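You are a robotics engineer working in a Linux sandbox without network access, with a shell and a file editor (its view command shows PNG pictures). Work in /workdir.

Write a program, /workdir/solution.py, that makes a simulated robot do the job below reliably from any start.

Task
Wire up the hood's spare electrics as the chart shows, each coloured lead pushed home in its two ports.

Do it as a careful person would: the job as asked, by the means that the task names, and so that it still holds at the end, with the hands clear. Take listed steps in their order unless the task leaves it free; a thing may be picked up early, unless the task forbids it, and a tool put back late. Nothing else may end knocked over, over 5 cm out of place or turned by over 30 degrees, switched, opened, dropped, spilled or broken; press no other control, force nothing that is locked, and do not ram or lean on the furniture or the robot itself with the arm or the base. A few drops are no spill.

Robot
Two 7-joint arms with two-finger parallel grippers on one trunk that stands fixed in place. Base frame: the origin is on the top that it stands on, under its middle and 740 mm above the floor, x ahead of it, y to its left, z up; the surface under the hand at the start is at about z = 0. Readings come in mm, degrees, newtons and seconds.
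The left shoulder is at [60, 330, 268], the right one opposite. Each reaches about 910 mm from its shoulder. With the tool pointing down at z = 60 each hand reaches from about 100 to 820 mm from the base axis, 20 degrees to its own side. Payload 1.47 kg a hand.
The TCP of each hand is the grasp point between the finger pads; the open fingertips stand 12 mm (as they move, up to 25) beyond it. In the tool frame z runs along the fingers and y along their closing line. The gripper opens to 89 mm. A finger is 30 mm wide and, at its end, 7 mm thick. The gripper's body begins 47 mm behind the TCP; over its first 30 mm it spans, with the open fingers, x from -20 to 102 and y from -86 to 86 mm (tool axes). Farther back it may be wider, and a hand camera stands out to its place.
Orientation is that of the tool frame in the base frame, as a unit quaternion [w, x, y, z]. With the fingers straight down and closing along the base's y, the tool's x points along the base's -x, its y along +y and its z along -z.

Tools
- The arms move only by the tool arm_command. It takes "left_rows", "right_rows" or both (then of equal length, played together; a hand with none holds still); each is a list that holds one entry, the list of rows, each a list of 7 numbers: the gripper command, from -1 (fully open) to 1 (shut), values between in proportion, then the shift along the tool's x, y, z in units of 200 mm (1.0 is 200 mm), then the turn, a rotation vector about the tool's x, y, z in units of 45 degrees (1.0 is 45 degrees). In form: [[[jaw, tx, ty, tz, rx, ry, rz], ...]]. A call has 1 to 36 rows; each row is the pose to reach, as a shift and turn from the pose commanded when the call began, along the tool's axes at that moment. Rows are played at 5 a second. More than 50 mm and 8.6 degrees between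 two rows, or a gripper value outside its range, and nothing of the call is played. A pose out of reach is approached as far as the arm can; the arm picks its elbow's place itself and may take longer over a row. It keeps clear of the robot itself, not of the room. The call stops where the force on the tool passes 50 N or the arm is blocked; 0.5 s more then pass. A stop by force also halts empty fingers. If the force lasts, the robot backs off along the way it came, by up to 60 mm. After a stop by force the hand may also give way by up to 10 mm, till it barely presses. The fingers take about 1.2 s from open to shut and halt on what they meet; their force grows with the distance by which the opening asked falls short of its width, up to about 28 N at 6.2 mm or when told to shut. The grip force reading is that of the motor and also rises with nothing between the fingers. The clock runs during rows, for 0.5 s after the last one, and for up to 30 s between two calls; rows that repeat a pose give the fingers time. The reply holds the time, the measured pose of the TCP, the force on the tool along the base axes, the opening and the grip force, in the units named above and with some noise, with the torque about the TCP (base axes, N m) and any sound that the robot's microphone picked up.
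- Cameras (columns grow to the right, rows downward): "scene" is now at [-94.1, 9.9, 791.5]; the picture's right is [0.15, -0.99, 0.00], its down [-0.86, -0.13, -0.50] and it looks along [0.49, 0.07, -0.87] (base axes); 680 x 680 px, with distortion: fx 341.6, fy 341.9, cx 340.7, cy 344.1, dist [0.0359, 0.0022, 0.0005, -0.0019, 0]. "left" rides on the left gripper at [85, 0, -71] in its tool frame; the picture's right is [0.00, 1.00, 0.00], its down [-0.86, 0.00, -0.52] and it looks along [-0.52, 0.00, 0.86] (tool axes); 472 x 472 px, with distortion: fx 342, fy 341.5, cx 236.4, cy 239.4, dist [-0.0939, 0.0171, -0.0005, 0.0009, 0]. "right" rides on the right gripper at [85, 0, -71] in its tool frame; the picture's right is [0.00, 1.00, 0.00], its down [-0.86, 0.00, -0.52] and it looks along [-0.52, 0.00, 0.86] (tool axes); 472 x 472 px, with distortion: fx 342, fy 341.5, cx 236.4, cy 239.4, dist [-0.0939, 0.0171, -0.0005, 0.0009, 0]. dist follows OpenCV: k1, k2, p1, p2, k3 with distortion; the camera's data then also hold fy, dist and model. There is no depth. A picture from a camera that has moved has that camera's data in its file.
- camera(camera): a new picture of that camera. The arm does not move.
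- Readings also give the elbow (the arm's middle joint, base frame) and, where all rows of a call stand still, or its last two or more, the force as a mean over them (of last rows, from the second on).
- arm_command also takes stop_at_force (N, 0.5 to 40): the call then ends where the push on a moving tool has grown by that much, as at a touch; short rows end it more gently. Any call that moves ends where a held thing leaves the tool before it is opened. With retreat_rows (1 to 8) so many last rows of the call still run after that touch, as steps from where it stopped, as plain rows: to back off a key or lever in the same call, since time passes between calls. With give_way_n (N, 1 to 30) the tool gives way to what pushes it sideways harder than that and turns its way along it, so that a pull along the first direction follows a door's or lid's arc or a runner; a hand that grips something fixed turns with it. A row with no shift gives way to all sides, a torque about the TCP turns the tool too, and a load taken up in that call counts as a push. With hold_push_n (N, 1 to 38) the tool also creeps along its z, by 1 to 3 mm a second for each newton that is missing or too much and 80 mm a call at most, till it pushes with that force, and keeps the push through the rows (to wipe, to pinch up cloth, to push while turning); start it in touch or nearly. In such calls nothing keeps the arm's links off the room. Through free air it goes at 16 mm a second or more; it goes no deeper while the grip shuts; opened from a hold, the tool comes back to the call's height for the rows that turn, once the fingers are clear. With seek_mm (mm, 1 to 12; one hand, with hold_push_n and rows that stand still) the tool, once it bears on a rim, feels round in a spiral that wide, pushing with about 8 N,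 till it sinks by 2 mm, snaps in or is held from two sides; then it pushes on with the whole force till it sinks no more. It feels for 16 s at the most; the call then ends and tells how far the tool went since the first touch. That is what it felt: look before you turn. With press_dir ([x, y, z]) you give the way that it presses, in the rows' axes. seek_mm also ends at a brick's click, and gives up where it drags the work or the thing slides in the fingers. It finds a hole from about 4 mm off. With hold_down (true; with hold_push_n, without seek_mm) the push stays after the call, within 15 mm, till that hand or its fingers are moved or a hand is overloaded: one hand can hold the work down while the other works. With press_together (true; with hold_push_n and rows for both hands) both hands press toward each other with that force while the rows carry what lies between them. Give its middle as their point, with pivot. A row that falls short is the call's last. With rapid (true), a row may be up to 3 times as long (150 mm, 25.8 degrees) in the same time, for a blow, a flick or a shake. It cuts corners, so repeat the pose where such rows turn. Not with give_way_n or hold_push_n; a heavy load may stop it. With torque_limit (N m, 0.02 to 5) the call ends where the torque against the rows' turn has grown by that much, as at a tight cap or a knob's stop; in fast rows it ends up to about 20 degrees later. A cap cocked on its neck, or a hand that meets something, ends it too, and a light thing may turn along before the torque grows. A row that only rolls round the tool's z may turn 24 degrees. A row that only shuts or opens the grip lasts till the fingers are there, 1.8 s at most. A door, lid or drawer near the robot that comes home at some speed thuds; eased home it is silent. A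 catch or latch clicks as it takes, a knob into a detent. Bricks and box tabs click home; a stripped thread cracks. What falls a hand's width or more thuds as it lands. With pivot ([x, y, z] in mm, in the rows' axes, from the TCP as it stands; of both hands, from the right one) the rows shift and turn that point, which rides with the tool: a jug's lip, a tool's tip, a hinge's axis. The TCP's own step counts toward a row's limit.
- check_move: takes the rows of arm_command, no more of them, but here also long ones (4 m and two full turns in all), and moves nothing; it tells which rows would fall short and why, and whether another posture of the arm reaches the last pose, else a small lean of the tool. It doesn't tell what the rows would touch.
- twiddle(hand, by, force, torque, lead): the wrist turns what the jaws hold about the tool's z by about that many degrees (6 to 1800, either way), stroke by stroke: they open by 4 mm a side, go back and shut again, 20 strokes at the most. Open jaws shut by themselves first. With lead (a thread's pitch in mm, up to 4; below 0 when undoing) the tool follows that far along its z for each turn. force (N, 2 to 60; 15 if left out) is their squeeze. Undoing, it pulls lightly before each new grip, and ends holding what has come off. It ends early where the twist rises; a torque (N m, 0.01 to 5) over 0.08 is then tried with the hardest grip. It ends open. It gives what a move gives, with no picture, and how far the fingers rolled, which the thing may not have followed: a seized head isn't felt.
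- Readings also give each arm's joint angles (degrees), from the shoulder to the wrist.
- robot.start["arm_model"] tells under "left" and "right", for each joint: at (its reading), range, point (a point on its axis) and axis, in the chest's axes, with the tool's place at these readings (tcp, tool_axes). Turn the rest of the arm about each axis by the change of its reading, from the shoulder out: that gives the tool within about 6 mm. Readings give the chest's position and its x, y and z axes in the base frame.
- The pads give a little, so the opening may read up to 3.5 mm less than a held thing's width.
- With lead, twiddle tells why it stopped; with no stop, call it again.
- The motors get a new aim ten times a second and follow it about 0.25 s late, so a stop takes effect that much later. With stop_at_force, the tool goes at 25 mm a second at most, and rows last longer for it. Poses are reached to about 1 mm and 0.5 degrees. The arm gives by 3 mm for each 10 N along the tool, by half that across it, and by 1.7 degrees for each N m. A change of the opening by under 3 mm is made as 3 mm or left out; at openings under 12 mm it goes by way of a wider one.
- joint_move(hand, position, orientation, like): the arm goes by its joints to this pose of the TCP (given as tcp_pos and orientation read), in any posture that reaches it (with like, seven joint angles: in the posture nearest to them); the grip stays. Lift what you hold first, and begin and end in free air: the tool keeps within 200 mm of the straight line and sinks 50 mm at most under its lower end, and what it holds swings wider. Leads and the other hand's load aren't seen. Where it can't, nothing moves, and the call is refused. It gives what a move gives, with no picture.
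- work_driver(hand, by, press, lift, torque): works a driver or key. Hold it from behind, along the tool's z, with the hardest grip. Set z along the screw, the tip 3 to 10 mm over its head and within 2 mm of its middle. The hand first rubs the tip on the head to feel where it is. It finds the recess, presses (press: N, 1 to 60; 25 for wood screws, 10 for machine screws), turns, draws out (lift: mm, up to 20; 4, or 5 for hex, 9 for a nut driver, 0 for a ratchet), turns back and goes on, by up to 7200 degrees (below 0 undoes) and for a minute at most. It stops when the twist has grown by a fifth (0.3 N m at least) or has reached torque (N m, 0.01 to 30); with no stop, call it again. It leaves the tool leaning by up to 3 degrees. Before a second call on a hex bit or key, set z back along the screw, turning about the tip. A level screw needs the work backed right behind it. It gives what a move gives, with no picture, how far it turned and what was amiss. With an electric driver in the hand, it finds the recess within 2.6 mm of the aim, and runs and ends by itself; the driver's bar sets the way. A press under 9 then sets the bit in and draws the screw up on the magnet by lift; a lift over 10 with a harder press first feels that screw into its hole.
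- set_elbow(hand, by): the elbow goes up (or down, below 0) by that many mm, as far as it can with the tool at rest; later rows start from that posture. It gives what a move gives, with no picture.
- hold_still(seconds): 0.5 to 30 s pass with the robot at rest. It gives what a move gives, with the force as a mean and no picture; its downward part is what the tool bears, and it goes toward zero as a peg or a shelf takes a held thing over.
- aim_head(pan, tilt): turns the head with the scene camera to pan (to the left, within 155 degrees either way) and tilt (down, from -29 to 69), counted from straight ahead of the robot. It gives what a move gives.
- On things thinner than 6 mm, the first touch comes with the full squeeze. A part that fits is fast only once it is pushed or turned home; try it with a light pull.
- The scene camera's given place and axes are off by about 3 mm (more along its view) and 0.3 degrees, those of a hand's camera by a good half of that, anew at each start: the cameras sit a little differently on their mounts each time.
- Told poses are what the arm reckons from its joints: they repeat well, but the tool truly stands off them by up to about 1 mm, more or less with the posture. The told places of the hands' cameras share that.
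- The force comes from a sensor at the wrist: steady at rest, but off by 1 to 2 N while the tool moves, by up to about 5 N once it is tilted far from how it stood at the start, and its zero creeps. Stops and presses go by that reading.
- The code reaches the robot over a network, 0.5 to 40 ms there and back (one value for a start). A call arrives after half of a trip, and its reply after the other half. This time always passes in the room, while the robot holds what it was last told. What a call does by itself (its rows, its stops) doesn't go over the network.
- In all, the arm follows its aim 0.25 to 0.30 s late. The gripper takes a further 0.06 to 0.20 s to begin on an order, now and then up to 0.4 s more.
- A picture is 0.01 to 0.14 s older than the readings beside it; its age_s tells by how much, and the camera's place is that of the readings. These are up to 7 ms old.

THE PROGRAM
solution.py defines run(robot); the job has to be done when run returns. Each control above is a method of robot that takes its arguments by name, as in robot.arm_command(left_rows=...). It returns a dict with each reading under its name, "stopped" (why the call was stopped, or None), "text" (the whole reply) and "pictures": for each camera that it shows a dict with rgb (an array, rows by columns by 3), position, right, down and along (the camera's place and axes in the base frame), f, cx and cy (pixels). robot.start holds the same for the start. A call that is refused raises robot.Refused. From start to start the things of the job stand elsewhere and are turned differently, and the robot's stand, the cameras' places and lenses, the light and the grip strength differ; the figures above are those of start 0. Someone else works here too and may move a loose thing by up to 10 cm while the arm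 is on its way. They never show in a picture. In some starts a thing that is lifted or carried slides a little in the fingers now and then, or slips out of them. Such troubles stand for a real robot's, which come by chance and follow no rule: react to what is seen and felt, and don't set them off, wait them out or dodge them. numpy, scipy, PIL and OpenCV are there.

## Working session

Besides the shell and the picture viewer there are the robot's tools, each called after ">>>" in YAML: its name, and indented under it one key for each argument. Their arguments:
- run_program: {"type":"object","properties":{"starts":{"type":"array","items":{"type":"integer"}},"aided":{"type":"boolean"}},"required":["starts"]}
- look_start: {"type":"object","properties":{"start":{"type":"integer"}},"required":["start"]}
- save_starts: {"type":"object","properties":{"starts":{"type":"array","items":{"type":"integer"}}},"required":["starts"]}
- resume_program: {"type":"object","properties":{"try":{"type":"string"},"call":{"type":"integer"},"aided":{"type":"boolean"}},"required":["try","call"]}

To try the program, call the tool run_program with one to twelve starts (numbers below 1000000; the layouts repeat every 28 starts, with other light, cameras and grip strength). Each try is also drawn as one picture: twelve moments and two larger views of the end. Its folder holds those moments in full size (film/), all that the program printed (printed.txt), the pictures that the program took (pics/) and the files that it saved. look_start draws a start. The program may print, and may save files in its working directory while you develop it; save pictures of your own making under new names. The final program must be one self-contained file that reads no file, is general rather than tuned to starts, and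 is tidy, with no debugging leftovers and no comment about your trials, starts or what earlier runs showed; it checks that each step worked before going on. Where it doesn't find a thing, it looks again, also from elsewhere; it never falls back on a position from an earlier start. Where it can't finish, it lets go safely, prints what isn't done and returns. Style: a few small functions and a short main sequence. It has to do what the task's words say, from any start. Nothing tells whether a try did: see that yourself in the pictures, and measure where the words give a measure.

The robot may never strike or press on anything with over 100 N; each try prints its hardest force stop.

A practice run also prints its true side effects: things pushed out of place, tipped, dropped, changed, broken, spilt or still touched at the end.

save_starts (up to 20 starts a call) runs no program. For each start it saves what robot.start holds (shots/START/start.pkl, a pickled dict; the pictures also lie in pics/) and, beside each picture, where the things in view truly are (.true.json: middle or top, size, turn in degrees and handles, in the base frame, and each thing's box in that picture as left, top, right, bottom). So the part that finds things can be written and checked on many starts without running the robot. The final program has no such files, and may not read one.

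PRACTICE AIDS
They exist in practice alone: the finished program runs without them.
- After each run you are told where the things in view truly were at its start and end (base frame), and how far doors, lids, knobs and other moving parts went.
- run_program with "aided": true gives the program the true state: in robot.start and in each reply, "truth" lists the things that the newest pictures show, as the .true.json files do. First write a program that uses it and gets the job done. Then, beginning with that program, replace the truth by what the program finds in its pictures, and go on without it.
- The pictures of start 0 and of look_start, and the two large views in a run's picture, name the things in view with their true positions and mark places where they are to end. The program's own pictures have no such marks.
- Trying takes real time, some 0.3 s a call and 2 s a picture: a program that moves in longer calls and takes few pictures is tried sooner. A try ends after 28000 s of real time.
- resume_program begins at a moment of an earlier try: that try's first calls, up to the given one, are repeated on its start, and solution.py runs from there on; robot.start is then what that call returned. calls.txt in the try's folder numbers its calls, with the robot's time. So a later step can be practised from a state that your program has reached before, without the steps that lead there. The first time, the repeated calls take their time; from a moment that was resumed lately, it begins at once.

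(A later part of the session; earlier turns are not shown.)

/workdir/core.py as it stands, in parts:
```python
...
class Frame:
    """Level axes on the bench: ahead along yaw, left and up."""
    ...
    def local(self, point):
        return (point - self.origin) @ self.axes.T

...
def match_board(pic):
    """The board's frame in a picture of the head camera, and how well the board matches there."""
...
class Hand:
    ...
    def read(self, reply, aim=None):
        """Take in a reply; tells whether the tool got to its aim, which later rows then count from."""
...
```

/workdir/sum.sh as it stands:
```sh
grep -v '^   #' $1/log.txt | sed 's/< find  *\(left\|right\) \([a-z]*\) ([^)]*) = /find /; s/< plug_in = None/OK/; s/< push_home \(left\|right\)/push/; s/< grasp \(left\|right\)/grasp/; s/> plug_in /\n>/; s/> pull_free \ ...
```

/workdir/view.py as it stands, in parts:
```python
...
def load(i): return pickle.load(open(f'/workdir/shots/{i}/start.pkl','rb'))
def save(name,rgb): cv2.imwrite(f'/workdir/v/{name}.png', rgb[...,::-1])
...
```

```bash
cd /workdir && for s in 18 6 2; do echo == $s; sh sum.sh runs/011_start$s 200; done;  tail -12 runs/011_start18/log.txt | cut -c1-200
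```

```text
== 18
board [ 465.4 -190.7    0. ] 0.72 ports [ 463.4 -189.7    0. ] 0.03 1.0 
> purple find (view3 (-66,277 y-15 s0.87))  cr 1  grasp F(-73,279 y-15) 12 + push 235 + OK 
> purple find (view4 (-49,315 y11 s0.86))  cr 1  grasp F(-56,314 y11) 12 + push 15 + OK 
> green find (view5 (-80,359 y-21 s0.88))  cr 1  grasp F(-87,362 y-21) 12 + push 300 + OK 
> green find (view6 (-58,396 y19 s0.88))  cr 0  grasp F(-65,393 y19) 12 + push 45 + OK 
> pink find (view7 (-70,153 y-6 s0.81))  cr 138  pull view8 grasp F(-207,173 y-10) 3.20 - (-70,153 y-6 s0.81) find (view9 (-70,154 y-7 s0.81))  cr 138  pull view10 grasp F(-207,174 y-11) 3.20 + (-165,
> blue find (view24 (-93,23 y-0 s0.87))  cr 1  grasp F(-100,23 y-0) 12 + push 135 + OK 
> blue find (view25 (-83,65 y-20 s0.70))  cr 128  pull view26 grasp F(-120,77 y-16) 3.20 - (-83,65 y-20 s0.70) find (view27 (-82,66 y-18 s0.69))  cr 137  pull view28 grasp F(-119,77 y-18) 3.20 + (-132
> brown find (view31 (-144,227 y7 s0.73))  cr 261  pull view32 grasp F(-238,217 y7) 3.20 - (-144,227 y7 s0.73) find (view33 (-144,228 y5 s0.68))  cr 272  pull view34 grasp F(-233,218 y9) 3.20 - (-144,
> brown find (view38 (-167,183 y-75 s0.87))  cr 0  grasp F(-169,190 y-75) 12 + push 105 + OK Traceback (most recent call last):   File "solution.py", line 771, in run     try: _run(_Robot(robot))     
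== 6
board [461.1  60.9   0. ] 0.14 ports [463.5  60.5   0. ] -0.35 1.0 
> purple find (view3 (-45,317 y11 s0.85))  cr 2  grasp F(-52,316 y11) 12 + push 235 + OK 
> purple find (view4 (-52,354 y9 s0.85))  cr 2  grasp F(-59,353 y9) 12 + push 15 + OK 
> pink find (view5 (-96,153 y-6 s0.72))  cr 206  pull view6 noplan grasp F(-170,161 y170) 3.20 + (-206,243 y0 s0) find (view8 (-209,214 y-18 s0.82))  cr 38  noplan pull view9 noplans grasp F(-246,225 
> blue find (view16 (-98,54 y-15 s0.86))  cr 1  grasp F(-105,56 y-15) 12 + push 135 + OK 
> blue find (view17 (-115,11 y-0 s0.87))  cr 1  grasp F(-122,11 y-0) 12 + push 330 + OK 
> brown find (view18 (-117,159 y-28 s0.78))  cr 68  pull view19 grasp F(-193,193 y-20) 3.20 - (-117,159 y-28 s0.78) find (view20 (-117,159 y-27 s0.77))  cr 68  pull view21 grasp F(-194,193 y-19) 3.20 
> green noplans < find STUCK a viewpoint is out of reach < plug_in STUCK a viewpoint is out of reach ports [464.   59.9   0. ] -0.08 0.6875 
> red find (view40 (-41,-57 y10 s0.85))  cr 49  pull view41 grasp F(-177,-87 y10) 3.20 - (-41,-57 y10 s0.85) find (view42 (-41,-57 y11 s0.85))  cr 48  pull view43 grasp F(-176,-89 y15) 3.20 + (-91,3 y
> orange find (view58 (-83,-343 y-4 s0.82))  cr 66  pull view59 noplan grasp F(-217,-333 y180) 3.20 - (-83,-343 y-4 s0.82) find (view60 (-83,-343 y-5 s0.81))  cr 65  pull view61 noplan grasp F(-216,-3
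> yellow find (view74 (-100,-177 y-8 s0.81))  cr 53  pull view75 grasp F(-139,-172 y-8) 3.20 + (-150,-252 y0 s0) find (view76 (-133,-212 y-0 s0.82))  cr 60  pull view77 grasp F(-192,-214 y-0) 3.20 + (
> white find (view92 (-187,-168 y18 s0.67))  cr 0  grasp F(-194,-170 y18) 12 + push -205 -
> lay_back right F(-194,-170 y18) < lay_back = None find (view93 (-179,-145 y27 s0.71))  cr 16  pull view94 grasp F(-213,-165 y35) 3.20 - (-179,-145 y27 s0.71) find (view95 (-155,-108 y72 s0.58))  cr 
> white find (view97 (-192,-84 y51 s0.64))  cr 128  pull view98 grasp F(-214,-116 y-113) 3.20 + (-242,-9 y0 s0) find (view100 (-252,-7 y70 s0.69))  cr 0  grasp F(-255,-13 y70) 12 + push -205 + OK 
> black find (view101 (-138,-261 y-9 s0.55))  cr 0  grasp F(-145,-260 y-9) 12 - find (view102 (-142,-288 y7 s0.65))  cr 0  pull view103 grasp F(-181,-293 y7) 3.20 + (-192,-288 y0 s0) noplans < find ST
== 2
board [466.2 -83.7   0. ] 0.46 ports [462.6 -89.8   0. ] -0.01 1.0 
> purple find (view3 (-44,299 y-8 s0.86))  cr 0  grasp F(-51,300 y-8) 12 + push 235 + OK 
> purple find (view4 (-37,335 y14 s0.86))  cr 0  grasp F(-44,333 y14) 12 + push 15 + OK 
> pink find (view5 (-42,157 y6 s0.88))  cr 5  grasp F(-49,156 y6) 12 + push 205 + OK 
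> pink noplan < find STUCK no loose pink plug was found < plug_in STUCK no loose pink plug was found 
> blue find (view16 (-59,20 y-8 s0.78))  cr 86  pull view17 grasp F(-98,24 y-4) 3.20 + (-169,-55 y0 s0) find (view18 (-70,51 y4 s0.72))  cr 138  pull view19 grasp F(-109,48 y4) 3.20 + (-105,81 y0 s0) 
> blue find (view31 (-255,27 y-98 s0.90))  cr 82  pull view32 noplan grasp F(-222,146 y66) 3.20 + (-260,-18 y0 s0) find (view33 (-257,27 y-98 s0.89))  cr 41  pull view34 grasp F(-248,105 y-94) 3.20 + 
> green find (view40 (-118,353 y38 s0.87))  cr 0  grasp F(-123,349 y38) 12 + push 300 + OK 
> green find (view41 (-136,394 y57 s0.88))  cr 0  grasp F(-140,389 y57) 12 + push 45 + OK 
> brown find (view42 (-147,122 y0 s0.85))  cr 0  grasp F(-154,122 y0) 12 + push 105 + OK 
> brown find (view44 (-106,39 y-31 s0.84))  cr 0  grasp F(-112,43 y-31) 12 + push 360 -
> lay_back left F(-112,43 y-31) < lay_back = None find (view45 (-101,40 y-65 s0.86))  cr 2  grasp F(-104,46 y-65) 12 + push 360 -
> lay_back left F(-104,46 y-65) < lay_back = None find (view46 (-95,40 y-84 s0.85))  cr 2  grasp F(-96,47 y-84) 12 + push 360 -
> lay_back left F(-96,47 y-84) < lay_back = None find (view47 (-95,43 y-87 s0.85))  cr 2  grasp F(-95,50 y-87) 12 + push 360 -
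> lay_back left F(-95,50 y-87) < lay_back = None find (view48 (-95,45 y-87 s0.85))  cr 1  grasp F(-95,52 y-87) 12 + push 360 + OK ports [466.1 -90.6   0. ] -0.44 0.9375 
> yellow find (view53 (-38,-189 y-0 s0.85))  cr 43  pull view54 grasp F(-82,-189 y-0) 3.20 + (-88,-264 y0 s0) find (view56 (-88,-273 y-9 s0.86))  cr 28  pull view57 noplan grasp F(-219,-248 y175) 3.20
> red find (view73 (-67,-59 y-20 s0.85))  cr 36  pull view74 grasp F(-108,-44 y-20) 3.20 + (-177,-59 y0 s0) find (view75 (-68,-21 y-20 s0.85))  cr 38  pull view76 grasp F(-105,-8 y-20) 3.20 - (-68,-21
> white find (view93 (-97,-108 y-8 s0.69))  cr 0  grasp F(-104,-107 y-8) 12 + push -45 + OK 
> white find (view94 (-94,-151 y-39 s0.71))  cr 0  grasp F(-99,-147 y-39) 12 + push -205 + OK 
> black find (view95 (-126,-310 y-1 s0.80))  cr 0  grasp F(-133,-310 y-1) 12 - find (view96 (-126,-310 y0 s0.87))  cr 0  pull view97 grasp F(-165,-310 y0) 3.20 + (-176,-310 y0 s0) find (view98 (-170,-
> black < find STUCK no loose black plug was found < plug_in STUCK no loose black plug was found 
> orange find (view105 (-140,-374 y7 s0.82))  cr 54  pull view106 grasp F(-273,-390 y11) 3.20 - (-140,-374 y7 s0.82) find (view107 (-140,-374 y6 s0.82))  cr 53  pull view108 grasp F(-273,-391 y10) 3.2
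         ~~~~^^^^^^^^^^^^^^^
  File "solution.py", line 677, in run
    measure_ports(job.call(hand))
    ~~~~~~~~~~~~~^^^^^^^^^^^^^^^^
  File "solution.py", line 530, in measure_ports
    pics = [hand.picture(hand.board.pose(-75, left + shift, 125, 25)) for left in places]
            ~~~~~~~~~~~~^^^^^^^^^^^^^^^^^^^^^^^^^^^^^^^^^^^^^^^^^^^^^
  File "solution.py", line 472, in picture
    raise Stuck('a viewpoint is out of reach')
<run_path>.Stuck: a viewpoint is out of reach

real 624 s
```

```bash
cd /workdir && ls shots/0 shots/0/pics; python - <<'E'
import json
t=json.load(open('shots/0/pics/000_scene.true.json')); print(type(t)); 
L=t if isinstance(t,list) else t.get('things',t)
for x in (L if isinstance(L,list) else L.items()): print(str(x)[:230])
E
```

```text
shots/0:
pics
start.pkl

shots/0/pics:
000_left.json
000_left.png
000_left.true.json
000_right.json
000_right.png
000_right.true.json
000_scene.json
000_scene.png
000_scene.true.json
<class 'dict'>
{'name': 'green lead', 'centre': [284.0, 443.0, 2.0], 'corners': [[205.0, 446.0, 2.0], [367.0, 408.0, 6.0], [374.0, 443.0, 6.0], [209.0, 471.0, 2.0]], 'top_z': 6.0, 'box': [177, 323, 221, 379]}
{'name': 'green plug', 'centre': [397.0, 438.0, 6.0], 'size': [12.0, 12.0, 50.0], 'yaw': 79.0, 'tilt': 90, 'foot_top_z': [0.0, 12.0], 'box': [207, 309, 219, 324]}
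{'name': 'green plug', 'centre': [390.0, 403.0, 6.0], 'size': [12.0, 12.0, 50.0], 'yaw': 79.0, 'tilt': 90, 'foot_top_z': [0.0, 12.0], 'box': [219, 312, 230, 327]}
{'name': 'purple lead', 'centre': [225.0, 328.0, 2.0], 'corners': [[150.0, 342.0, 2.0], [301.0, 278.0, 6.0], [314.0, 311.0, 6.0], [161.0, 372.0, 2.0]], 'top_z': 6.0, 'box': [207, 347, 261, 406]}
{'name': 'purple plug', 'centre': [336.0, 303.0, 6.0], 'size': [12.0, 12.0, 50.0], 'yaw': 68.0, 'tilt': 90, 'foot_top_z': [0.0, 12.0], 'box': [249, 334, 261, 348]}
{'name': 'purple plug', 'centre': [322.0, 269.0, 6.0], 'size': [12.0, 12.0, 50.0], 'yaw': 68.0, 'tilt': 90, 'foot_top_z': [0.0, 12.0], 'box': [259, 339, 272, 354]}
{'name': 'brown lead', 'centre': [282.0, 250.0, 2.0], 'corners': [[204.0, 258.0, 2.0], [363.0, 209.0, 6.0], [373.0, 244.0, 6.0], [210.0, 283.0, 2.0]], 'top_z': 6.0, 'box': [248, 332, 292, 391]}
{'name': 'brown plug', 'centre': [395.0, 238.0, 6.0], 'size': [12.0, 12.0, 50.0], 'yaw': 75.0, 'tilt': 90, 'foot_top_z': [0.0, 12.0], 'box': [279, 318, 289, 333]}
{'name': 'brown plug', 'centre': [386.0, 203.0, 6.0], 'size': [12.0, 12.0, 50.0], 'yaw': 75.0, 'tilt': 90, 'foot_top_z': [0.0, 12.0], 'box': [291, 323, 301, 338]}
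{'name': 'pink lead', 'centre': [228.0, 183.0, 2.0], 'corners': [[162.0, 215.0, 2.0], [289.0, 117.0, 6.0], [310.0, 147.0, 6.0], [176.0, 237.0, 2.0]], 'top_z': 6.0, 'box': [263, 357, 320, 409]}
{'name': 'pink plug', 'centre': [329.0, 134.0, 6.0], 'size': [12.0, 12.0, 50.0], 'yaw': 55.0, 'tilt': 90, 'foot_top_z': [0.0, 12.0], 'box': [310, 345, 324, 358]}
{'name': 'pink plug', 'centre': [308.0, 104.0, 6.0], 'size': [12.0, 12.0, 50.0], 'yaw': 55.0, 'tilt': 90, 'foot_top_z': [0.0, 12.0], 'box': [319, 354, 334, 367]}
{'name': 'blue lead', 'centre': [309.0, 61.0, 2.0], 'corners': [[238.0, 74.0, 2.0], [235.0, 48.0, 2.0], [398.0, 46.0, 6.0], [397.0, 82.0, 6.0]], 'top_z': 6.0, 'box': [332, 332, 354, 391]}
{'name': 'blue plug', 'centre': [420.0, 83.0, 6.0], 'size': [12.0, 12.0, 50.0], 'yaw': 92.0, 'tilt': 90, 'foot_top_z': [0.0, 12.0], 'box': [338, 317, 344, 333]}
{'name': 'blue plug', 'centre': [421.0, 47.0, 6.0], 'size': [12.0, 12.0, 50.0], 'yaw': 92.0, 'tilt': 90, 'foot_top_z': [0.0, 12.0], 'box': [352, 318, 357, 334]}
{'name': 'red lead', 'centre': [307.0, 7.0, 2.0], 'corners': [[228.0, 1.0, 2.0], [394.0, -18.0, 6.0], [396.0, 18.0, 6.0], [234.0, 28.0, 2.0]], 'top_z': 6.0, 'box': [351, 335, 378, 396]}
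```

```bash
cd /workdir && cat > t2.py <<'E'
from core import *
from view import load
import json, itertools
CH=dict(blue=(330,135),brown=(360,105),pink=(205,75),green=(300,45),purple=(235,15))
def vee(p,q,dd=0,dv=0):
    D=55+np.sqrt(146**2-((p-q)/2)**2)+dd
    P=np.array([(-20,p),(-55,p),(-D,(p+q)/2+dv),(-55,q),(-20,q)],float)
    return np.concatenate([np.linspace(a,b,30) for a,b in zip(P,P[1:])])
import pickle,os
if not os.path.exists('boards.pkl'):
    pickle.dump([ (lambda b:(b.origin,b.yaw))(match_board(load(i)['pictures']['scene'])[0]) for i in range(28)],open('boards.pkl','wb'))
BS=[Frame(*x) for x in pickle.load(open('boards.pkl','rb'))]
rng=np.random.default_rng(0); res=[]
for i in range(28):
    t=json.load(open(f'shots/{i}/pics/000_scene.true.json')); t=t['things'] if 'things' in t else t
    B=BS[i]; P={c:[B.local(np.array(x['centre']))[:2] for x in t if x['name']==c+' plug'] for c in CH}
    if any(len(v)<2 for v in P.values()): print(i,'skip'); continue
    def cover(noise):
        V={c:vee(*CH[c],*(rng.normal(0,noise,2))) for c in CH}
        return {(a,b):np.array([norm(V[a]-(p-(5,0)),axis=1).min() for p in P[b]]) for a in CH for b in CH}
    def count(o,C,r=17): return sum(np.sum(np.min([C[a,b] for a in o[:k]],0)<r) for k,b in enumerate(o) if k)
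    C0=cover(0); Cs=[cover(12) for _ in range(20)]
    soft=lambda o: sum(np.exp(-(C0[a,b]/28)**2).sum() for k,b in enumerate(o) for a in o[:k])
    best=min(itertools.permutations(CH),key=soft); front=sorted(CH,key=lambda c:-max(p[0] for p in P[c]))
    res.append([np.mean([count(o,C) for C in Cs]) for o in (front,best,('pink','brown','purple','blue','green'),('brown','pink','purple','blue','green'),('pink','brown','blue','purple','green'))])
    print(i,np.round(res[-1],1),' '.join(best),' '.join('%s(%.0f,%.0f)'%(c[:2],*np.mean(P[c],0)) for c in CH))
print(np.mean(res,0))
E
python t2.py
```

```text
0 [2.6 1.2 2.2 1.2 3.2] brown blue pink purple green bl(-42,53) br(-71,209) pi(-143,108) gr(-66,409) pu(-132,275)
1 [6.7 0.5 2.2 1.3 1.4] brown pink blue purple green bl(-74,31) br(-123,189) pi(-91,108) gr(-63,410) pu(-65,271)
2 [3. 1. 3. 2. 2.] brown pink blue purple green bl(-60,31) br(-145,98) pi(-46,169) gr(-128,363) pu(-41,310)
3 [1.6 0.8 1.9 1.1 1.6] brown pink blue purple green bl(-107,46) br(-61,222) pi(-43,148) gr(-118,364) pu(-143,284)
4 [2.8 1.4 1.2 1.4 2. ] brown pink purple green blue bl(-120,31) br(-73,195) pi(-77,115) gr(-47,402) pu(-116,282)
5 [4.  2.  4.8 3.8 4. ] brown blue pink purple green bl(-75,64) br(-72,204) pi(-148,110) gr(-74,392) pu(-95,282)
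6 [2.4 1.2 2.2 2.8 2.2] pink purple brown blue green bl(-100,38) br(-116,216) pi(-94,136) gr(-132,339) pu(-43,336)
7 [3.  2.1 2.6 3.3 3.2] pink purple blue brown green bl(-65,106) br(-137,202) pi(-66,181) gr(-184,342) pu(-61,286)
8 [4.9 2.8 4.4 3.4 4.8] brown blue pink purple green bl(-61,85) br(-101,186) pi(-144,110) gr(-80,400) pu(-74,291)
9 [4.5 1.7 4.  3.  3.6] brown blue pink purple green bl(-67,54) br(-122,199) pi(-141,116) gr(-60,378) pu(-143,276)
10 [2.6 2.1 4.  3.6 3. ] pink purple brown blue green bl(-78,39) br(-47,199) pi(-91,124) gr(-106,376) pu(-90,279)
11 [0.8 0.8 2.2 1.3 2.4] blue brown pink purple green bl(-56,126) br(-94,215) pi(-149,114) gr(-103,380) pu(-176,274)
12 [3.  0.2 1.7 0.7 1.2] brown blue pink purple green bl(-111,45) br(-90,196) pi(-125,115) gr(-76,398) pu(-122,306)
13 [3.9 3.  4.  4.3 3. ] pink purple brown blue green bl(-58,49) br(-140,188) pi(-69,133) gr(-78,394) pu(-111,278)
14 [4.4 1.  2.7 1.7 2. ] brown blue pink purple green bl(-68,40) br(-88,195) pi(-113,120) gr(-70,398) pu(-151,261)
15 [1.  0.  1.2 2.2 0. ] pink brown blue purple green bl(-59,35) br(-61,258) pi(-95,132) gr(-137,355) pu(-210,180)
16 [3.5 1.3 3.2 2.3 2.2] brown blue pink purple green bl(-54,39) br(-83,206) pi(-93,113) gr(-89,388) pu(-64,298)
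17 [2.9 1.6 4.  3.2 4.6] purple brown blue pink green bl(-57,85) br(-126,199) pi(-145,67) gr(-148,371) pu(-100,276)
18 [2.7 1.  1.3 3.2 1. ] pink purple green brown blue bl(-93,43) br(-145,208) pi(-72,138) gr(-70,378) pu(-58,296)
19 [3.9 1.  2.9 1.9 3. ] blue brown pink purple green bl(-60,76) br(-44,207) pi(-130,129) gr(-101,401) pu(-68,281)
20 [3.1 2.  3.  3.  2. ] pink brown blue purple green bl(-50,45) br(-97,200) pi(-44,127) gr(-125,383) pu(-45,286)
21 [3.9 2.8 4.6 4.8 4.7] pink purple brown blue green bl(-60,85) br(-142,193) pi(-57,169) gr(-85,376) pu(-84,289)
22 [1.7 1.2 1.8 2.8 1.2] pink brown blue purple green bl(-81,52) br(-63,237) pi(-85,130) gr(-108,390) pu(-133,288)
23 [3.6 3.9 3.9 3.9 3.6] pink brown purple blue green bl(-55,51) br(-53,220) pi(-49,131) gr(-114,345) pu(-123,265)
24 [1.7 3.  4.6 5.  4.8] pink purple brown green blue bl(-116,42) br(-107,211) pi(-49,130) gr(-49,358) pu(-97,279)
25 [4.  1.9 2.9 1.9 2.3] brown pink purple blue green bl(-104,39) br(-63,208) pi(-101,118) gr(-41,395) pu(-90,297)
26 [1.  1.  2.4 1.4 1.8] brown blue pink purple green bl(-72,43) br(-74,217) pi(-108,137) gr(-136,375) pu(-148,281)
27 [3. 1. 2. 2. 3.] pink green brown purple blue bl(-127,34) br(-50,237) pi(-62,110) gr(-65,359) pu(-150,267)
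[3.09285714 1.5625     2.87857143 2.58392857 2.63214286]
```

```bash
cd /workdir && python lv.py both 2:6,95 21:119 6:101; grep -A8 'view95 ' runs/011_start2/log.txt | cut -c1-150 | head -9;  grep -A8 'view101 ' runs/011_start6/log.txt | cut -c1-150 | head -9
```

```text
< find  right black (-75.00 -295.00) = (view95 Plug(-126,-310 y-1 s0.80))
  crowding 0 fits True
   #642 t1117 R joint [-132.9, -309.8, 169.7] y-2 w21.5 F[1, 1, 0] j[12, -109, -166, -54, -29] el-200 
   #644 t1120 R arm_c3 [-133.4, -309.6, 43.8] y-1 w21.5 F[0, 1, 0] j[22, -65, -144, -36, -52] el-195 
   #645 t1122 R arm_c7 [-132.0, -309.6, 28.5] y-1 w21.5 F[0, 1, 2] j[24, -61, -141, -34, -56] el-197 stopped in row 7 (right hand): the force on the t
   #646 t1122 R arm_c1 [-132.0, -309.6, 28.5] y-2 w21.5 F[0, 2, 1] j[24, -61, -141, -34, -56] el-197 
   #647 t1124 R arm_c4 [-132.6, -309.8, 170.2] y-2 w21.5 F[0, 1, 0] j[21, -106, -156, -56, -41] el-164 
< grasp right F(-133,-310 y-1) 12.00 = False
   #648 t1125 R joint [-107.5, -310.0, 170.3] y0 w21.5 F[1, 1, 0] j[6, -79, -173, -54, -21] el-231 
< find  right black (-75.00 -295.00) = (view101 Plug(-138,-261 y-9 s0.55))
  crowding 0 fits True
   #673 t1117 R joint [-144.4, -259.5, 170.1] y-9 w21.7 F[0, 0, 0] j[-33, 2, 1, 56, -145] el-438 
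   #675 t1119 R arm_c3 [-144.5, -259.4, 43.6] y-9 w21.7 F[0, 0, 1] j[-11, 1, 1, 26, -145] el-390 
   #676 t1122 R arm_c7 [-143.9, -258.6, 27.1] y-9 w21.7 F[0, 0, 1] j[-6, 1, 0, 21, -144] el-381 stopped in row 7 (right hand): the force on the tool c
   #677 t1122 R arm_c1 [-144.8, -259.7, 27.1] y-9 w21.7 F[0, 0, 1] j[-7, 1, 0, 21, -144] el-381 
   #678 t1124 R arm_c4 [-144.5, -260.4, 170.1] y-9 w21.7 F[0, 0, 0] j[-33, 0, 0, 56, -145] el-440 
< grasp right F(-145,-260 y-9) 12.00 = False
   #679 t1125 R joint [-119.0, -260.5, 169.8] y0 w21.7 F[0, 0, 1] j[-27, -1, 0, 54, -155] el-429 
```

View /workdir/v/a.png

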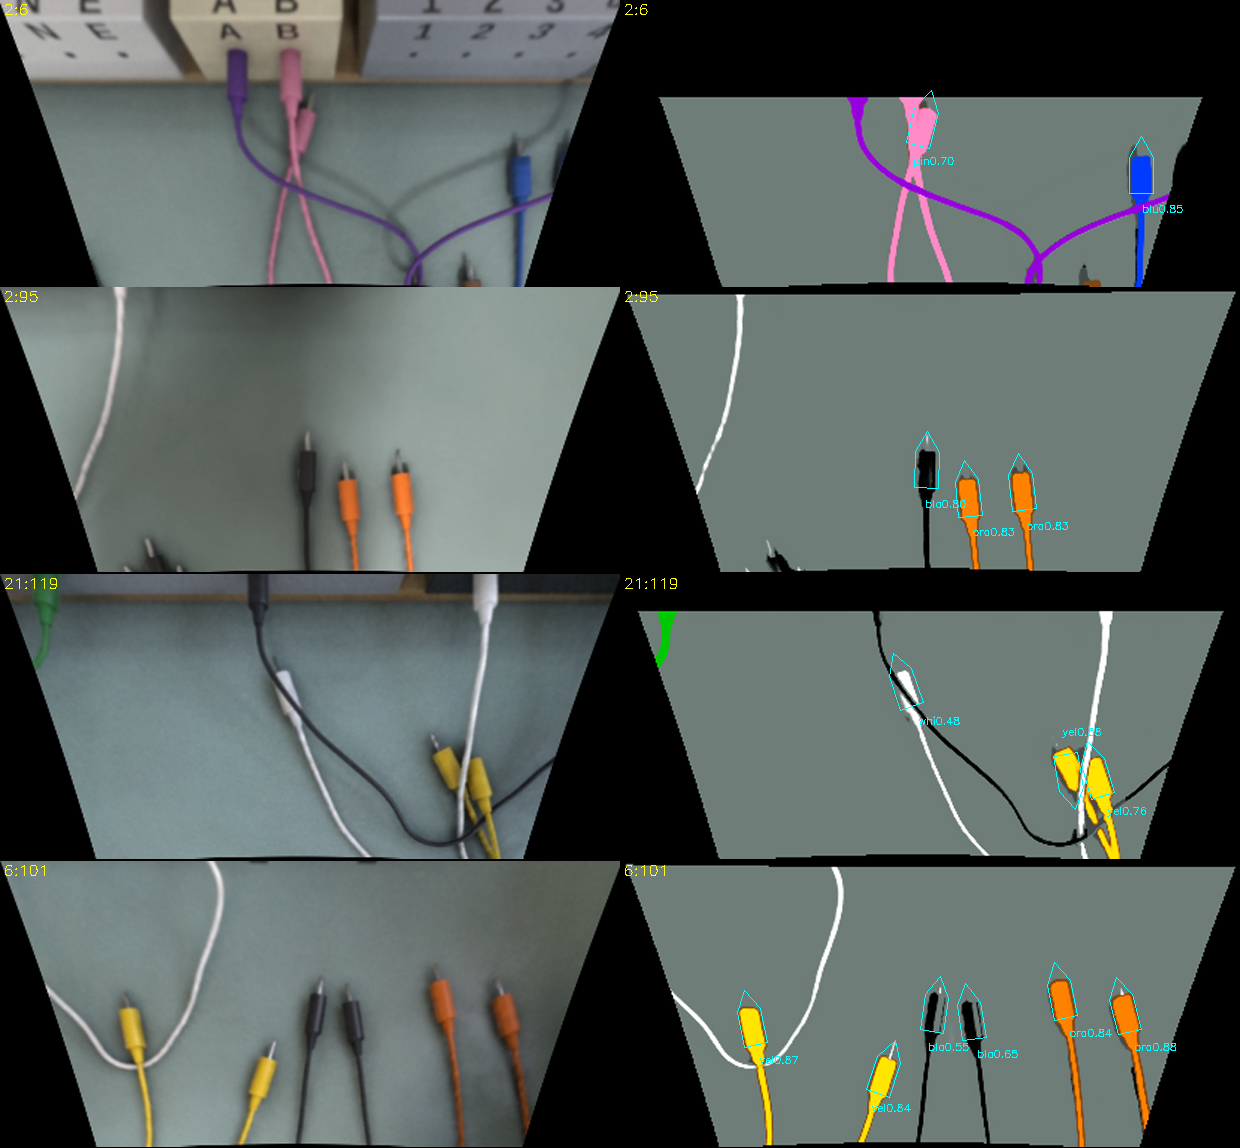

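```bash
cd /workdir && python - <<'E'
import re,glob
for s in (0,5,18,21,6,2):
    L=open(f'runs/011_start{s}/log.txt').read().split('\n'); out=[]
    for i,l in enumerate(L):
        if l.startswith('< push_home'):
            j=i-1; seek='arm_c1 ' in L[j]
            m=re.search(r'(\w) arm_c\d+ \[(.*?), (.*?), (.*?)\].*?w(\S+) F\[(.*?)\]',L[j-seek]); port=float(l.split()[3])
            t='%s%.0f a%s dv%.1f F%s'%(m[1],port,m[2],float(m[3])-port,m[6].replace(', ',','))
            if seek: t+=' SEEK'+(re.search(r'touch: (\[.*?\])',L[j]) or [0,L[j][-90:]])[1].replace(', ',',')+l[-5:]
            out.append(t)
    print(s,' | '.join(out))
E
grep -B8 -A1 'at 50 N | stopped' runs/011_start5/log.txt runs/011_start18/log.txt -h | cut -c1-130
```

```text
0 L135 a-20.9 dv-0.5 F-16,1,5 SEEK[0.5,0.3,0.1]False | L135 a-17.6 dv-0.5 F-8,0,3 | L330 a-20.8 dv-0.7 F-15,-1,5 SEEK[4.2,0.5,-0.6] True | L300 a-21.3 dv-0.5 F-15,-1,6 SEEK[4.4,0.1,-1.1] True | L45 a-21.0 dv-0.7 F-15,2,4 SEEK[4.9,1.1,0.5] True | L235 a-17.5 dv-0.5 F-8,-1,3 | L75 a-21.4 dv-0.2 F-15,2,6 SEEK[4.8,0.4,-0.4] True | L205 a-20.9 dv-0.3 F-16,0,6 SEEK[4.9,0.0,-0.1] True | R-45 a-22.0 dv0.3 F-15,-2,4 SEEK[5.1,-1.2,-0.6] True | R-205 a-17.3 dv0.4 F-8,0,3
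5 L135 a-17.7 dv-0.7 F-9,1,4 | L330 a-18.1 dv-1.2 F7,0,-4 | L105 a-18.6 dv-0.7 F-11,2,5 | L360 a-19.8 dv-1.2 F-15,0,6 | L300 a-21.6 dv-0.4 F0,0,-1 SEEK[5.8,0.2,0.7] True | L45 a-18.7 dv-0.6 F7,-3,-4 | R-45 a-18.8 dv0.0 F-10,-1,4 | R-205 a-17.9 dv0.2 F-8,0,3 | R-295 a-18.3 dv0.2 F-9,2,2 | R-75 a-18.2 dv0.5 F-10,-2,3
18 L235 a-21.1 dv-0.5 F-14,3,6 SEEK[5.2,0.9,1.1] True | L15 a-21.7 dv-0.6 F-13,6,5 SEEK[5.0,2.5,0.1] True | L300 a-20.7 dv-0.1 F-16,2,6 SEEK[4.7,-0.3,0.0] True | L45 a-21.5 dv-0.6 F-13,5,5 SEEK[5.3,2.6,0.4] True | L135 a-21.2 dv-0.5 F-14,4,6 SEEK[5.5,1.8,0.0] True | L330 a-17.8 dv-0.5 F-9,1,3 | L360 a-16.8 dv-0.3 F-8,0,3 | L105 a-21.6 dv-0.3 F-15,5,5 SEEK[4.5,1.7,0.3] True
21 L135 a-18.7 dv0.8 F-11,3,3 | L330 a-18.7 dv0.9 F-10,1,4 | L205 a-17.6 dv0.5 F-11,2,5 | L235 a-28.1 dv0.6 F-1,1,-1 SEEK[10.2,0.6,2.1]False | L235 a-18.4 dv0.8 F-10,2,2 | L300 a-19.0 dv0.8 F-13,1,4 | L45 a-18.6 dv0.6 F-10,4,2 | L105 a-18.0 dv0.4 F-9,4,3 | L360 a-31.7 dv0.2 F0,0,0 SEEK[6.8,0.0,0.7]False | L360 a-19.2 dv0.7 F-11,1,4 | R-295 a-18.8 dv-0.2 F-11,-1,4 | R-75 a-18.9 dv-0.3 F-11,-3,3 | R-205 a-18.3 dv-0.2 F-11,-1,4
6 L235 a-20.2 dv-0.2 F6,0,-4 | L15 a-20.9 dv-0.2 F-15,2,8 SEEK[4.2,-0.4,0.3] True | L135 a-17.8 dv-0.5 F-9,0,4 | L330 a-19.7 dv-0.1 F6,-2,-4 | R-205 a-20.3 dv0.2 F-15,-2,5 SEEK[0.1,-1.3,-0.1]False | R-45 a-20.0 dv0.4 F-14,-4,5 SEEK[4.5,-1.1,0.5] True | R-205 a-17.8 dv0.3 F-10,-1,5
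2 L235 a-20.5 dv0.0 F-15,1,7 SEEK[5.1,0.8,0.7] True | L15 a-21.1 dv-0.3 F-13,5,5 SEEK[5.3,2.6,0.1] True | L205 a-20.5 dv-0.1 F-13,1,7 SEEK[5.5,0.0,-0.3] True | L135 a-20.6 dv-0.3 F-14,3,6 SEEK[5.1,1.3,0.3] True | L330 a-17.5 dv0.1 F-9,1,4 | L300 a-18.9 dv-0.3 F-9,1,0 SEEK[2.0,0.2,0.1] True | L45 a-20.4 dv-0.2 F-15,6,4 SEEK[4.1,3.0,-0.3] True | L105 a-20.9 dv-0.3 F-14,4,4 SEEK[5.0,1.7,0.0] True | L360 a-20.6 dv0.0 F-15,0,5 SEEK[0.5,-0.5,0.7]False | L360 a-31.0 dv-0.3 F0,0,0 SEEK[4.4,0.0,0.5]False | L360 a-20.7 dv-0.1 F-14,1,5 SEEK[0.6,0.2,0.3]False | L360 a-21.0 dv0.0 F-15,1,5 SEEK[0.4,0.0,0.4]False | L360 a-29.7 dv-0.1 F0,0,0 SEEK[12.0,0.0,0.4] True | R-45 a-19.0 dv0.8 F-10,1,3 | R-205 a-17.8 dv0.6 F-8,2,3 | R-295 a-18.0 dv0.4 F-8,2,2
   #482 t757 R arm_c3 [-90.1, -140.4, 43.8] y-27 w21.6 F[1, 0, 0] j[25, -30, -161, -38, 33] el-184 
   #483 t759 R arm_c7 [-89.8, -140.3, 25.8] y-27 w21.6 F[0, 0, 0] j[27, -28, -159, -36, 31] el-180 
   #484 t760 R arm_c1 [-89.9, -140.3, 25.8] y-27 w11.6 F[0, 0, 0] j[27, -28, -159, -36, 31] el-180 
< grasp right F(-90,-140 y-27) 12.00 = True
   #485 t762 R arm_c10 [-38.3, -204.8, 62.0] y0 w11.6 F[0, 0, 0] j[26, -27, -163, -43, -4] el-215 
   #486 t766 R arm_c16 [-17.9, -204.8, 62.1] y0 w11.6 F[-8, 0, 3] j[30, -29, -160, -46, -7] el-207 heard: snap
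< push_home right -205.00 = True
   #487 t768 R arm_c1 [-17.9, -204.8, 62.0] y0 w21.6 F[0, 0, 0] j[30, -29, -160, -46, -7] el-207 
   #488 t769 R arm_c3 [-15.8, -204.7, 97.3] y0 w21.6 F[1, 0, 0] j[27, -32, -162, -50, -4] el-211 stops so far: 1, the hardest at 5
< plug_in = None
--
   #295 t446 L arm_c1 [-16.9, 106.2, 62.3] y-3 w12.0 F[-1, 0, 0] j[45, 54, -41, 55, -110] el472 the left tool went since the first
< push_home left 105.00 = True
   #296 t448 L arm_c1 [-16.7, 106.1, 62.5] y-3 w21.5 F[0, -1, 0] j[45, 54, -41, 55, -110] el472 
   #297 t449 L arm_c3 [-17.4, 106.0, 170.1] y-3 w21.5 F[0, 0, 0] j[36, 62, -32, 66, -115] el483 
< plug_in = None
   #298 t451 L joint [-21.0, 270.4, 170.0] y-0 w21.5 F[0, 0, 0] j[1, 4, 0, 53, -147] el488 
   #301 t454 L joint [-22.2, 81.2, 169.6] y-0 w21.5 F[0, 0, 0] j[24, -1, 1, 61, -131] el392 
   #304 t458 L joint [-149.5, 419.4, 299.7] y-0 w21.5 F[0, 0, 0] j[-41, -1, -1, 81, -157] el582 
   #306 t462 R joint [-39.6, -238.4, 98.7] y108 w89.2 F[0, 0, 2] j[11, -45, -15, 61, 79] el-108 stops so far: 1, the hardest at 50
Traceback (most recent call last):
```

```bash
cd /workdir && cat runs/011_start6/printed.txt | tail -8 | cut -c1-300; grep -h ' R ' runs/011_start6/log.txt | awk '{for(i=1;i<=NF;i++) if($i ~ /^el/) {v=substr($i,3)+0; if (v<-480) print}}' | cut -c1-120 | head -20; grep -h 'stopped' runs/011_start2/log.txt | grep 'first touch' | sed 's/.*first touch//' | sort | uniq | cut -c1-200| tail -5; grep -h 'short' runs/011*/log.txt | cut -c1-260 | head -3; grep -n "L360\|360" runs/011_start2/calls.txt | head -3; sed -n 30,33p runs/011_start2/calls.txt | cut -c1-400
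```

```text
    ~~~~~~~~~~~~~~^^^^^^^^^^^^^^^^^^^^^^^^^^^^^^^^^^^^^^^^^^^^^^^^^^^^^^^
  File "solution.py", line 480, in look_down
    return TopView(self.picture(*poses), self.board, height)
                   ~~~~~~~~~~~~^^^^^^^^
  File "solution.py", line 472, in picture
    raise Stuck('a viewpoint is out of reach')
<run_path>.Stuck: a viewpoint is out of reach

   #395 t635 R arm_c4 [-336.2, -93.2, 170.2] y0 w22.3 F[0, 0, 0] j[-29, 6, 4, 55, -106] el-482 
   #410 t659 R arm_c4 [-217.7, -332.5, 170.6] y180 w21.7 F[0, 0, 0] j[-31, -41, 156, -58, -128] el-510 
   #423 t681 R arm_c4 [-216.1, -332.3, 169.6] y179 w22.0 F[0, 0, 0] j[-30, -41, 157, -57, -128] el-510 
   #436 t703 R arm_c4 [-218.8, -371.7, 170.2] y179 w22.0 F[0, 0, 0] j[-33, -40, 156, -58, -138] el-515 
   #450 t730 R arm_c4 [-269.2, -408.9, 169.9] y-180 w22.0 F[0, 0, 0] j[-46, -32, 154, -64, -140] el-550 
   #457 t744 R joint [-260.9, -364.3, 170.2] y-174 w22.0 F[0, 0, 0] j[-34, -19, 168, -57, -154] el-484 
   #463 t751 R arm_c4 [-260.8, -364.4, 169.9] y-174 w21.7 F[0, 0, 0] j[-41, -32, 157, -61, -135] el-546 
   #470 t766 R joint [-260.6, -364.7, 169.7] y-178 w21.7 F[0, 0, 0] j[-34, -18, 168, -57, -151] el-481 
   #476 t774 R arm_c4 [-260.5, -365.1, 169.5] y-178 w21.7 F[0, 0, 0] j[-40, -31, 158, -61, -133] el-540 
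   #483 t790 R joint [-260.5, -364.0, 169.7] y-177 w21.7 F[0, 0, 0] j[-34, -19, 168, -57, -152] el-482 
   #489 t798 R arm_c4 [-260.3, -364.6, 170.3] y-177 w22.0 F[0, 0, 0] j[-40, -31, 158, -61, -134] el-541 
   #496 t812 R joint [-260.7, -364.3, 170.2] y-176 w22.0 F[0, 0, 0] j[-34, -19, 168, -57, -152] el-482 
   #502 t821 R arm_c4 [-260.5, -364.7, 170.2] y-176 w22.0 F[0, -1, 0] j[-41, -31, 157, -61, -134] el-544 
   #530 t869 R arm_c4 [-257.2, -288.2, 170.0] y-0 w21.7 F[0, 0, 0] j[38, 138, 152, -61, 79] el-532 
   #690 t1138 R arm_c15 [-179.4, -294.6, 25.1] y7 w2.8 F[0, 0, 1] j[-48, -81, -72, 50, -116] el-605 the right forearm le
   #691 t1139 R arm_c1 [-179.4, -294.8, 25.3] y7 w21.7 F[0, 0, 0] j[-48, -81, -72, 50, -116] el-605 stops so far: 1
   #692 t1141 R arm_c4 [-175.6, -295.0, 52.5] y8 w21.7 F[0, 0, 1] j[-52, -72, -65, 56, -120] el-617 the right forearm le
: [5.0, 1.7, 0.0] | heard: snap | stopped in row 1 (left hand): it sank and bears again, or is held from two sides; the commanded pose is now th
: [5.1, 0.8, 0.7] | heard: snap | stopped in row 1 (left hand): it sank and bears again, or is held from two sides; the commanded pose is now th
: [5.1, 1.3, 0.3] | heard: snap | stopped in row 1 (left hand): it sank and bears again, or is held from two sides; the commanded pose is now th
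: [5.3, 2.6, 0.1] | heard: snap | stopped in row 1 (left hand): it sank and bears again, or is held from two sides; the commanded pose is now th
: [5.5, 0.0, -0.3] | heard: snap | stopped in row 1 (left hand): it sank and bears again, or is held from two sides; the commanded pose is now th
222:222 360.4 s joint_move
360:360 672.1 s arm_command
30 52.8 s arm_command
31 54.0 s arm_command
32 55.1 s arm_command
33 56.3 s joint_move
```

```bash
cd /workdir && grep -A12 '#683 ' runs/011_start6/log.txt | cut -c1-330; python - <<'E'
from view import load
s=load(6); print(s['text'][-700:]); print(s['arm_model']['right']['range'])
E
```

```text
7, 278.3, 360.2]
left_orientation: [0.0, 0.0, 1.0, 0.0]
left_wrist_force: [0.0, 0.0, 0.0]
left_ft_torque: [0.0, 0.0, 0.0]
left_gripper_width: 88.7
left_finger_force: 0.1
left_joint angles: [64.6, -42.5, -35.3, 122.7, -23.0, 93.8, -144.6]
left_elbow: [16.1, 493.0, 513.0]
right_tcp_pos: [385.0, -71.0, 360.8]
right_orientation: [0.0, 0.0, 1.0, 0.0]
right_wrist_force: [0.0, 0.0, 0.0]
right_ft_torque: [0.0, 0.0, 0.0]
right_gripper_width: 88.7
right_finger_force: 0.0
right_joint angles: [38.3, -11.9, 0.2, 107.7, 0.0, 84.2, -141.5]
right_elbow: [53.0, -335.0, 565.9]
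chest position: [-0.0, -0.1, 267.9]
chest axes: [[1.0, 0.0004, 0.0], [-0.0004, 1.0, 0.0], [0.0, 0.0, 1.0]]
head pan, tilt: [9.4, 61.3]
[[-175.0, 175.0], [-116.0, 118.0], [-175.0, 175.0], [-3.0, 181.0], [-175.0, 175.0], [-95.0, 178.0], [-175.0, 175.0]]
```

```bash
cd /workdir && grep -B9 -A4 '#690 ' runs/011_start6/log.txt | cut -c1-330; grep -h -o 'the commanded pose[^|]*' runs/0*/printed.txt runs/0*/log.txt | sort | uniq -c | sort -rn | head; grep -h -i -o '.\{80\}short.\{120\}' runs/00*/printed.txt runs/01*/printed.txt | head -4
```

```text
< find  right black (-75.00 -295.00) = (view102 Plug(-142,-288 y7 s0.65))
  crowding 0 fits True
   #682 t1128 R joint [-173.1, -294.2, 169.4] y-0 w21.7 F[0, 0, 1] j[-43, 0, 0, 60, -158] el-452 
> pull_free right view103 black Plug(-142,-288 y7 s0.65)
   #685 t1130 R joint [-180.7, -293.0, 169.8] y7 w21.7 F[0, 0, 0] j[-45, 0, 0, 61, -164] el-459 
   #687 t1132 R arm_c3 [-181.0, -293.1, 43.5] y7 w21.7 F[0, 0, 1] j[-21, -1, -1, 27, -163] el-416 
   #688 t1134 R arm_c7 [-180.7, -293.0, 25.6] y7 w21.7 F[0, 0, 1] j[-16, -1, -1, 21, -163] el-404 
   #689 t1136 R arm_c1 [-180.8, -293.1, 25.5] y7 w2.8 F[0, 0, 1] j[-16, -1, -1, 21, -163] el-404 
< grasp right F(-181,-293 y7) 3.20 = True
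   #690 t1138 R arm_c15 [-179.4, -294.6, 25.1] y7 w2.8 F[0, 0, 1] j[-48, -81, -72, 50, -116] el-605 the right forearm leant on something, up to 34 N | stops so far: 1 | stopped in row 2 (right hand): the arm was blocked (forearm on something outside); the commanded pose is now t
   #691 t1139 R arm_c1 [-179.4, -294.8, 25.3] y7 w21.7 F[0, 0, 0] j[-48, -81, -72, 50, -116] el-605 stops so far: 1
   #692 t1141 R arm_c4 [-175.6, -295.0, 52.5] y8 w21.7 F[0, 0, 1] j[-52, -72, -65, 56, -120] el-617 the right forearm leant on something, up to 309 N | hardest press of base, trunk or arm so far: 308 N | stops so far: 2 | stopped in row 3 (right hand): the arm was blocked (forearm on something outside); the commanded pose is now
< pull_free = Plug(-192,-288 y0 s0.00)
  no plan (([-122.4, -288.2, 170.0] y0))
     53 the commanded pose now l
     28 the commanded pose now li
     24 the commanded pose is now th
      6 the commanded pose is now the measured one
      4 the commanded pose now lies on the row's line, as far along as the tool got
      4 the commanded pose is now t
      3 the commanded pose is now the measured one']
      1 the commanded pose now lies on the row's line, as far along as the tool got clock 23.0 rows 11 real 1.3 []
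      1 the commanded pose now lies on the row's line, as far along as the tool got clock 19.0 rows 11 real 1.2 []
      1 the commanded pose now 
 fall short: row 8, 9, 10 (row 8: joint 2, 7 at its end (1 is at the shoulder); short by 24.0 mm and 3.0 degrees; another posture of the arm reaches the last pose)', 'left hand would fall short': 'row 8, 9
d fall short: row 6, 7, 8 (row 6: joint 2, 7 at its end (1 is at the shoulder); short by 7.0 mm and 1.0 degrees; another posture of the arm reaches the last pose)', 'right hand would fall short': 'row 6, 7
ll short: row 7, 8, 9, 10 (row 7: joint 2, 7 at its end (1 is at the shoulder); short by 21.0 mm and 3.0 degrees; another posture of the arm reaches the last pose)', 'right hand would fall short': 'row 7, 
uld fall short: row 9, 10 (row 9: joint 2, 7 at its end (1 is at the shoulder); short by 22.0 mm and 0.0 degrees; another posture of the arm reaches the last pose)', 'right hand would fall short': 'row 9, 
```

```bash
cd /workdir
cat > t3.py <<'E'
import re,glob,sys,numpy as np
rows=[]
for d in sorted(glob.glob(sys.argv[1])):
    prev={}
    for l in open(d+'/log.txt'):
        m=re.match(r'board \[\s*(\S+)\s+(\S+)\s+\S+\s*\] (\S+)',l)
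        if m: o=np.array([float(m[1]),float(m[2])]); yw=np.radians(float(m[3])); R=np.array([[np.cos(yw),-np.sin(yw)],[np.sin(yw),np.cos(yw)]])
        m=re.match(r'\s+#(\d+) t\d+ (\w) (joint|arm_c)\d* \[(.*?)\] y(\S+) .*? j\[(.*?)\] el(\S+)',l)
        if not m: continue
        p=np.array(eval(m[4])); j=np.array(eval(m[6])); xy=o+R@p[:2]; r=np.linalg.norm(xy-(60,330 if m[2]=='L' else -330))
        if m[3]=='arm_c' and m[2] in prev:
            q=prev[m[2]]; rows.append((min(r,q[0]),abs(j[1]-q[1][1]),abs(j[2])>90,d[-7:],m[1],round(q[0]),round(r),round(q[2][2]),round(p[2]),m[5],q[1].tolist(),j.tolist(),q[3],m[7]))
        prev[m[2]]=(r,j,p,m[7])
for fl in (False,True):
    print('flipped' if fl else 'normal')
    for lo in range(160,420,20):
        x=[r[1] for r in rows if lo<=r[0]<lo+20 and r[2]==fl]
        if x: print(' ',lo,len(x),'median',np.median(x),'max',max(x),end=';')
    print()
for r in sorted(rows,key=lambda r:-r[1])[:int(sys.argv[2])]: print(*r[3:])
E
python t3.py 'runs/011*' 22
```

```text
normal
  200 12 median 2.0 max 37;  220 26 median 1.5 max 22;  240 13 median 1.0 max 80;  260 23 median 0.0 max 20;  280 22 median 0.0 max 58;  300 46 median 0.0 max 29;  320 45 median 0.0 max 22;  340 47 median 0.0 max 76;  360 64 median 0.0 max 94;  380 34 median 0.0 max 39;  400 46 median 0.0 max 45;
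flipped
  160 63 median 12.0 max 103;  180 110 median 28.0 max 69;  200 95 median 9.0 max 84;  220 120 median 7.0 max 99;  240 53 median 5.0 max 87;  260 132 median 5.0 max 92;  280 54 median 4.5 max 64;  300 62 median 3.0 max 35;  320 35 median 2.0 max 25;  340 50 median 2.0 max 17;  360 43 median 1.0 max 16;  380 51 median 1.0 max 12;  400 26 median 1.0 max 10;
start21 569 223 164 26 32 180 [-9, 137, -166, -25, -176] [-5, 34, -174, -23, -172] -240 -273
start21 566 222 223 170 44 -180 [-15, 17, -175, -53, -166] [-6, 116, -168, -28, -174] -278 -245
start21 691 233 233 32 170 -0 [8, -24, -172, -26, 60] [50, -119, -135, -71, 8] -205 -166
_start6 142 380 368 26 62 -0 [8, 2, -1, 25, -137] [-10, -92, -20, 33, -175] 207 330
_start2 507 262 263 32 170 0 [12, -26, -169, -28, 32] [19, -118, -159, -55, 19] -153 -166
_start0 523 223 223 170 44 16 [-15, -17, 174, -52, 9] [-10, -108, 161, -29, 24] -367 -355
_start0 451 223 223 170 44 16 [-14, -18, 174, -52, 8] [-10, -108, 161, -29, 24] -367 -355
_start0 463 223 223 170 44 16 [-14, -18, 175, -53, 8] [-10, -108, 161, -29, 24] -366 -356
_start0 487 223 222 170 44 16 [-15, -18, 174, -52, 8] [-9, -108, 162, -29, 22] -368 -353
_start0 499 223 223 170 44 16 [-15, -18, 174, -52, 9] [-10, -108, 161, -29, 24] -367 -356
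_start0 511 222 223 170 44 16 [-15, -18, 174, -52, 8] [-10, -108, 162, -29, 24] -368 -355
_start0 535 223 223 170 44 16 [-14, -18, 175, -53, 8] [-10, -108, 161, -29, 24] -367 -356
_start5 720 226 226 170 44 -143 [-15, -18, 174, -52, 107] [-8, -108, 164, -28, 118] -295 -362
_start0 475 223 223 170 44 12 [-15, -18, 174, -52, 13] [-9, -107, 161, -29, 28] -367 -354
_start2 453 236 236 170 44 171 [-13, 21, -174, -52, 170] [-11, 110, -158, -30, 152] -217 -215
_start5 205 231 230 170 44 -175 [-14, -20, 174, -52, -156] [-11, -109, 159, -30, -138] 396 399
_start5 707 226 226 170 44 -143 [-15, -18, 174, -53, 107] [-8, -107, 164, -29, 118] -294 -363
_start2 439 235 235 170 44 -178 [-13, 20, -174, -52, 160] [-12, 108, -157, -30, 140] -216 -210
_start5 668 225 225 170 44 -143 [-16, -18, 174, -53, 107] [-8, -106, 163, -29, 119] -294 -364
_start5 681 225 225 170 44 -143 [-15, -18, 174, -53, 107] [-8, -106, 163, -29, 119] -294 -363
_start5 694 225 225 170 43 37 [-16, -20, 174, -53, -73] [-9, -107, 163, -29, -61] -297 -365
_start6 516 253 254 32 170 -0 [12, 35, 165, -28, 50] [18, 122, 161, -55, 56] -355 -446
```

```bash
cd /workdir && python - <<'E'
s=open('t2.py').read()
s=s.replace("    res.append(","""    def greedy(w):
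        o=[];R=list(CH);f=lambda a,b:np.exp(-(C0[a,b]/w)**2).sum()
        while R:
            c=min(R,key=lambda c:sum(f(c,b)-f(b,c) for b in R)); o.append(c);R.remove(c)
        return o
    res.append(""").replace("('pink','brown','purple','blue','green'),('brown','pink','purple','blue','green'),('pink','brown','blue','purple','green')","greedy(28),greedy(20),greedy(40)").replace("    print(i,np.round","    0 and print(i,np.round")
exec(s)
E
python - <<'E'
import sys; sys.path.insert(0,'/workdir')
import os; os.chdir('/workdir')
from view import *
import numpy as np
save('a',np.hstack([load(6)['pictures']['scene']['rgb'],load(8)['pictures']['scene']['rgb']]))
E
```

```text
[3.09285714 1.5625     1.77857143 1.75357143 1.7875    ]
```

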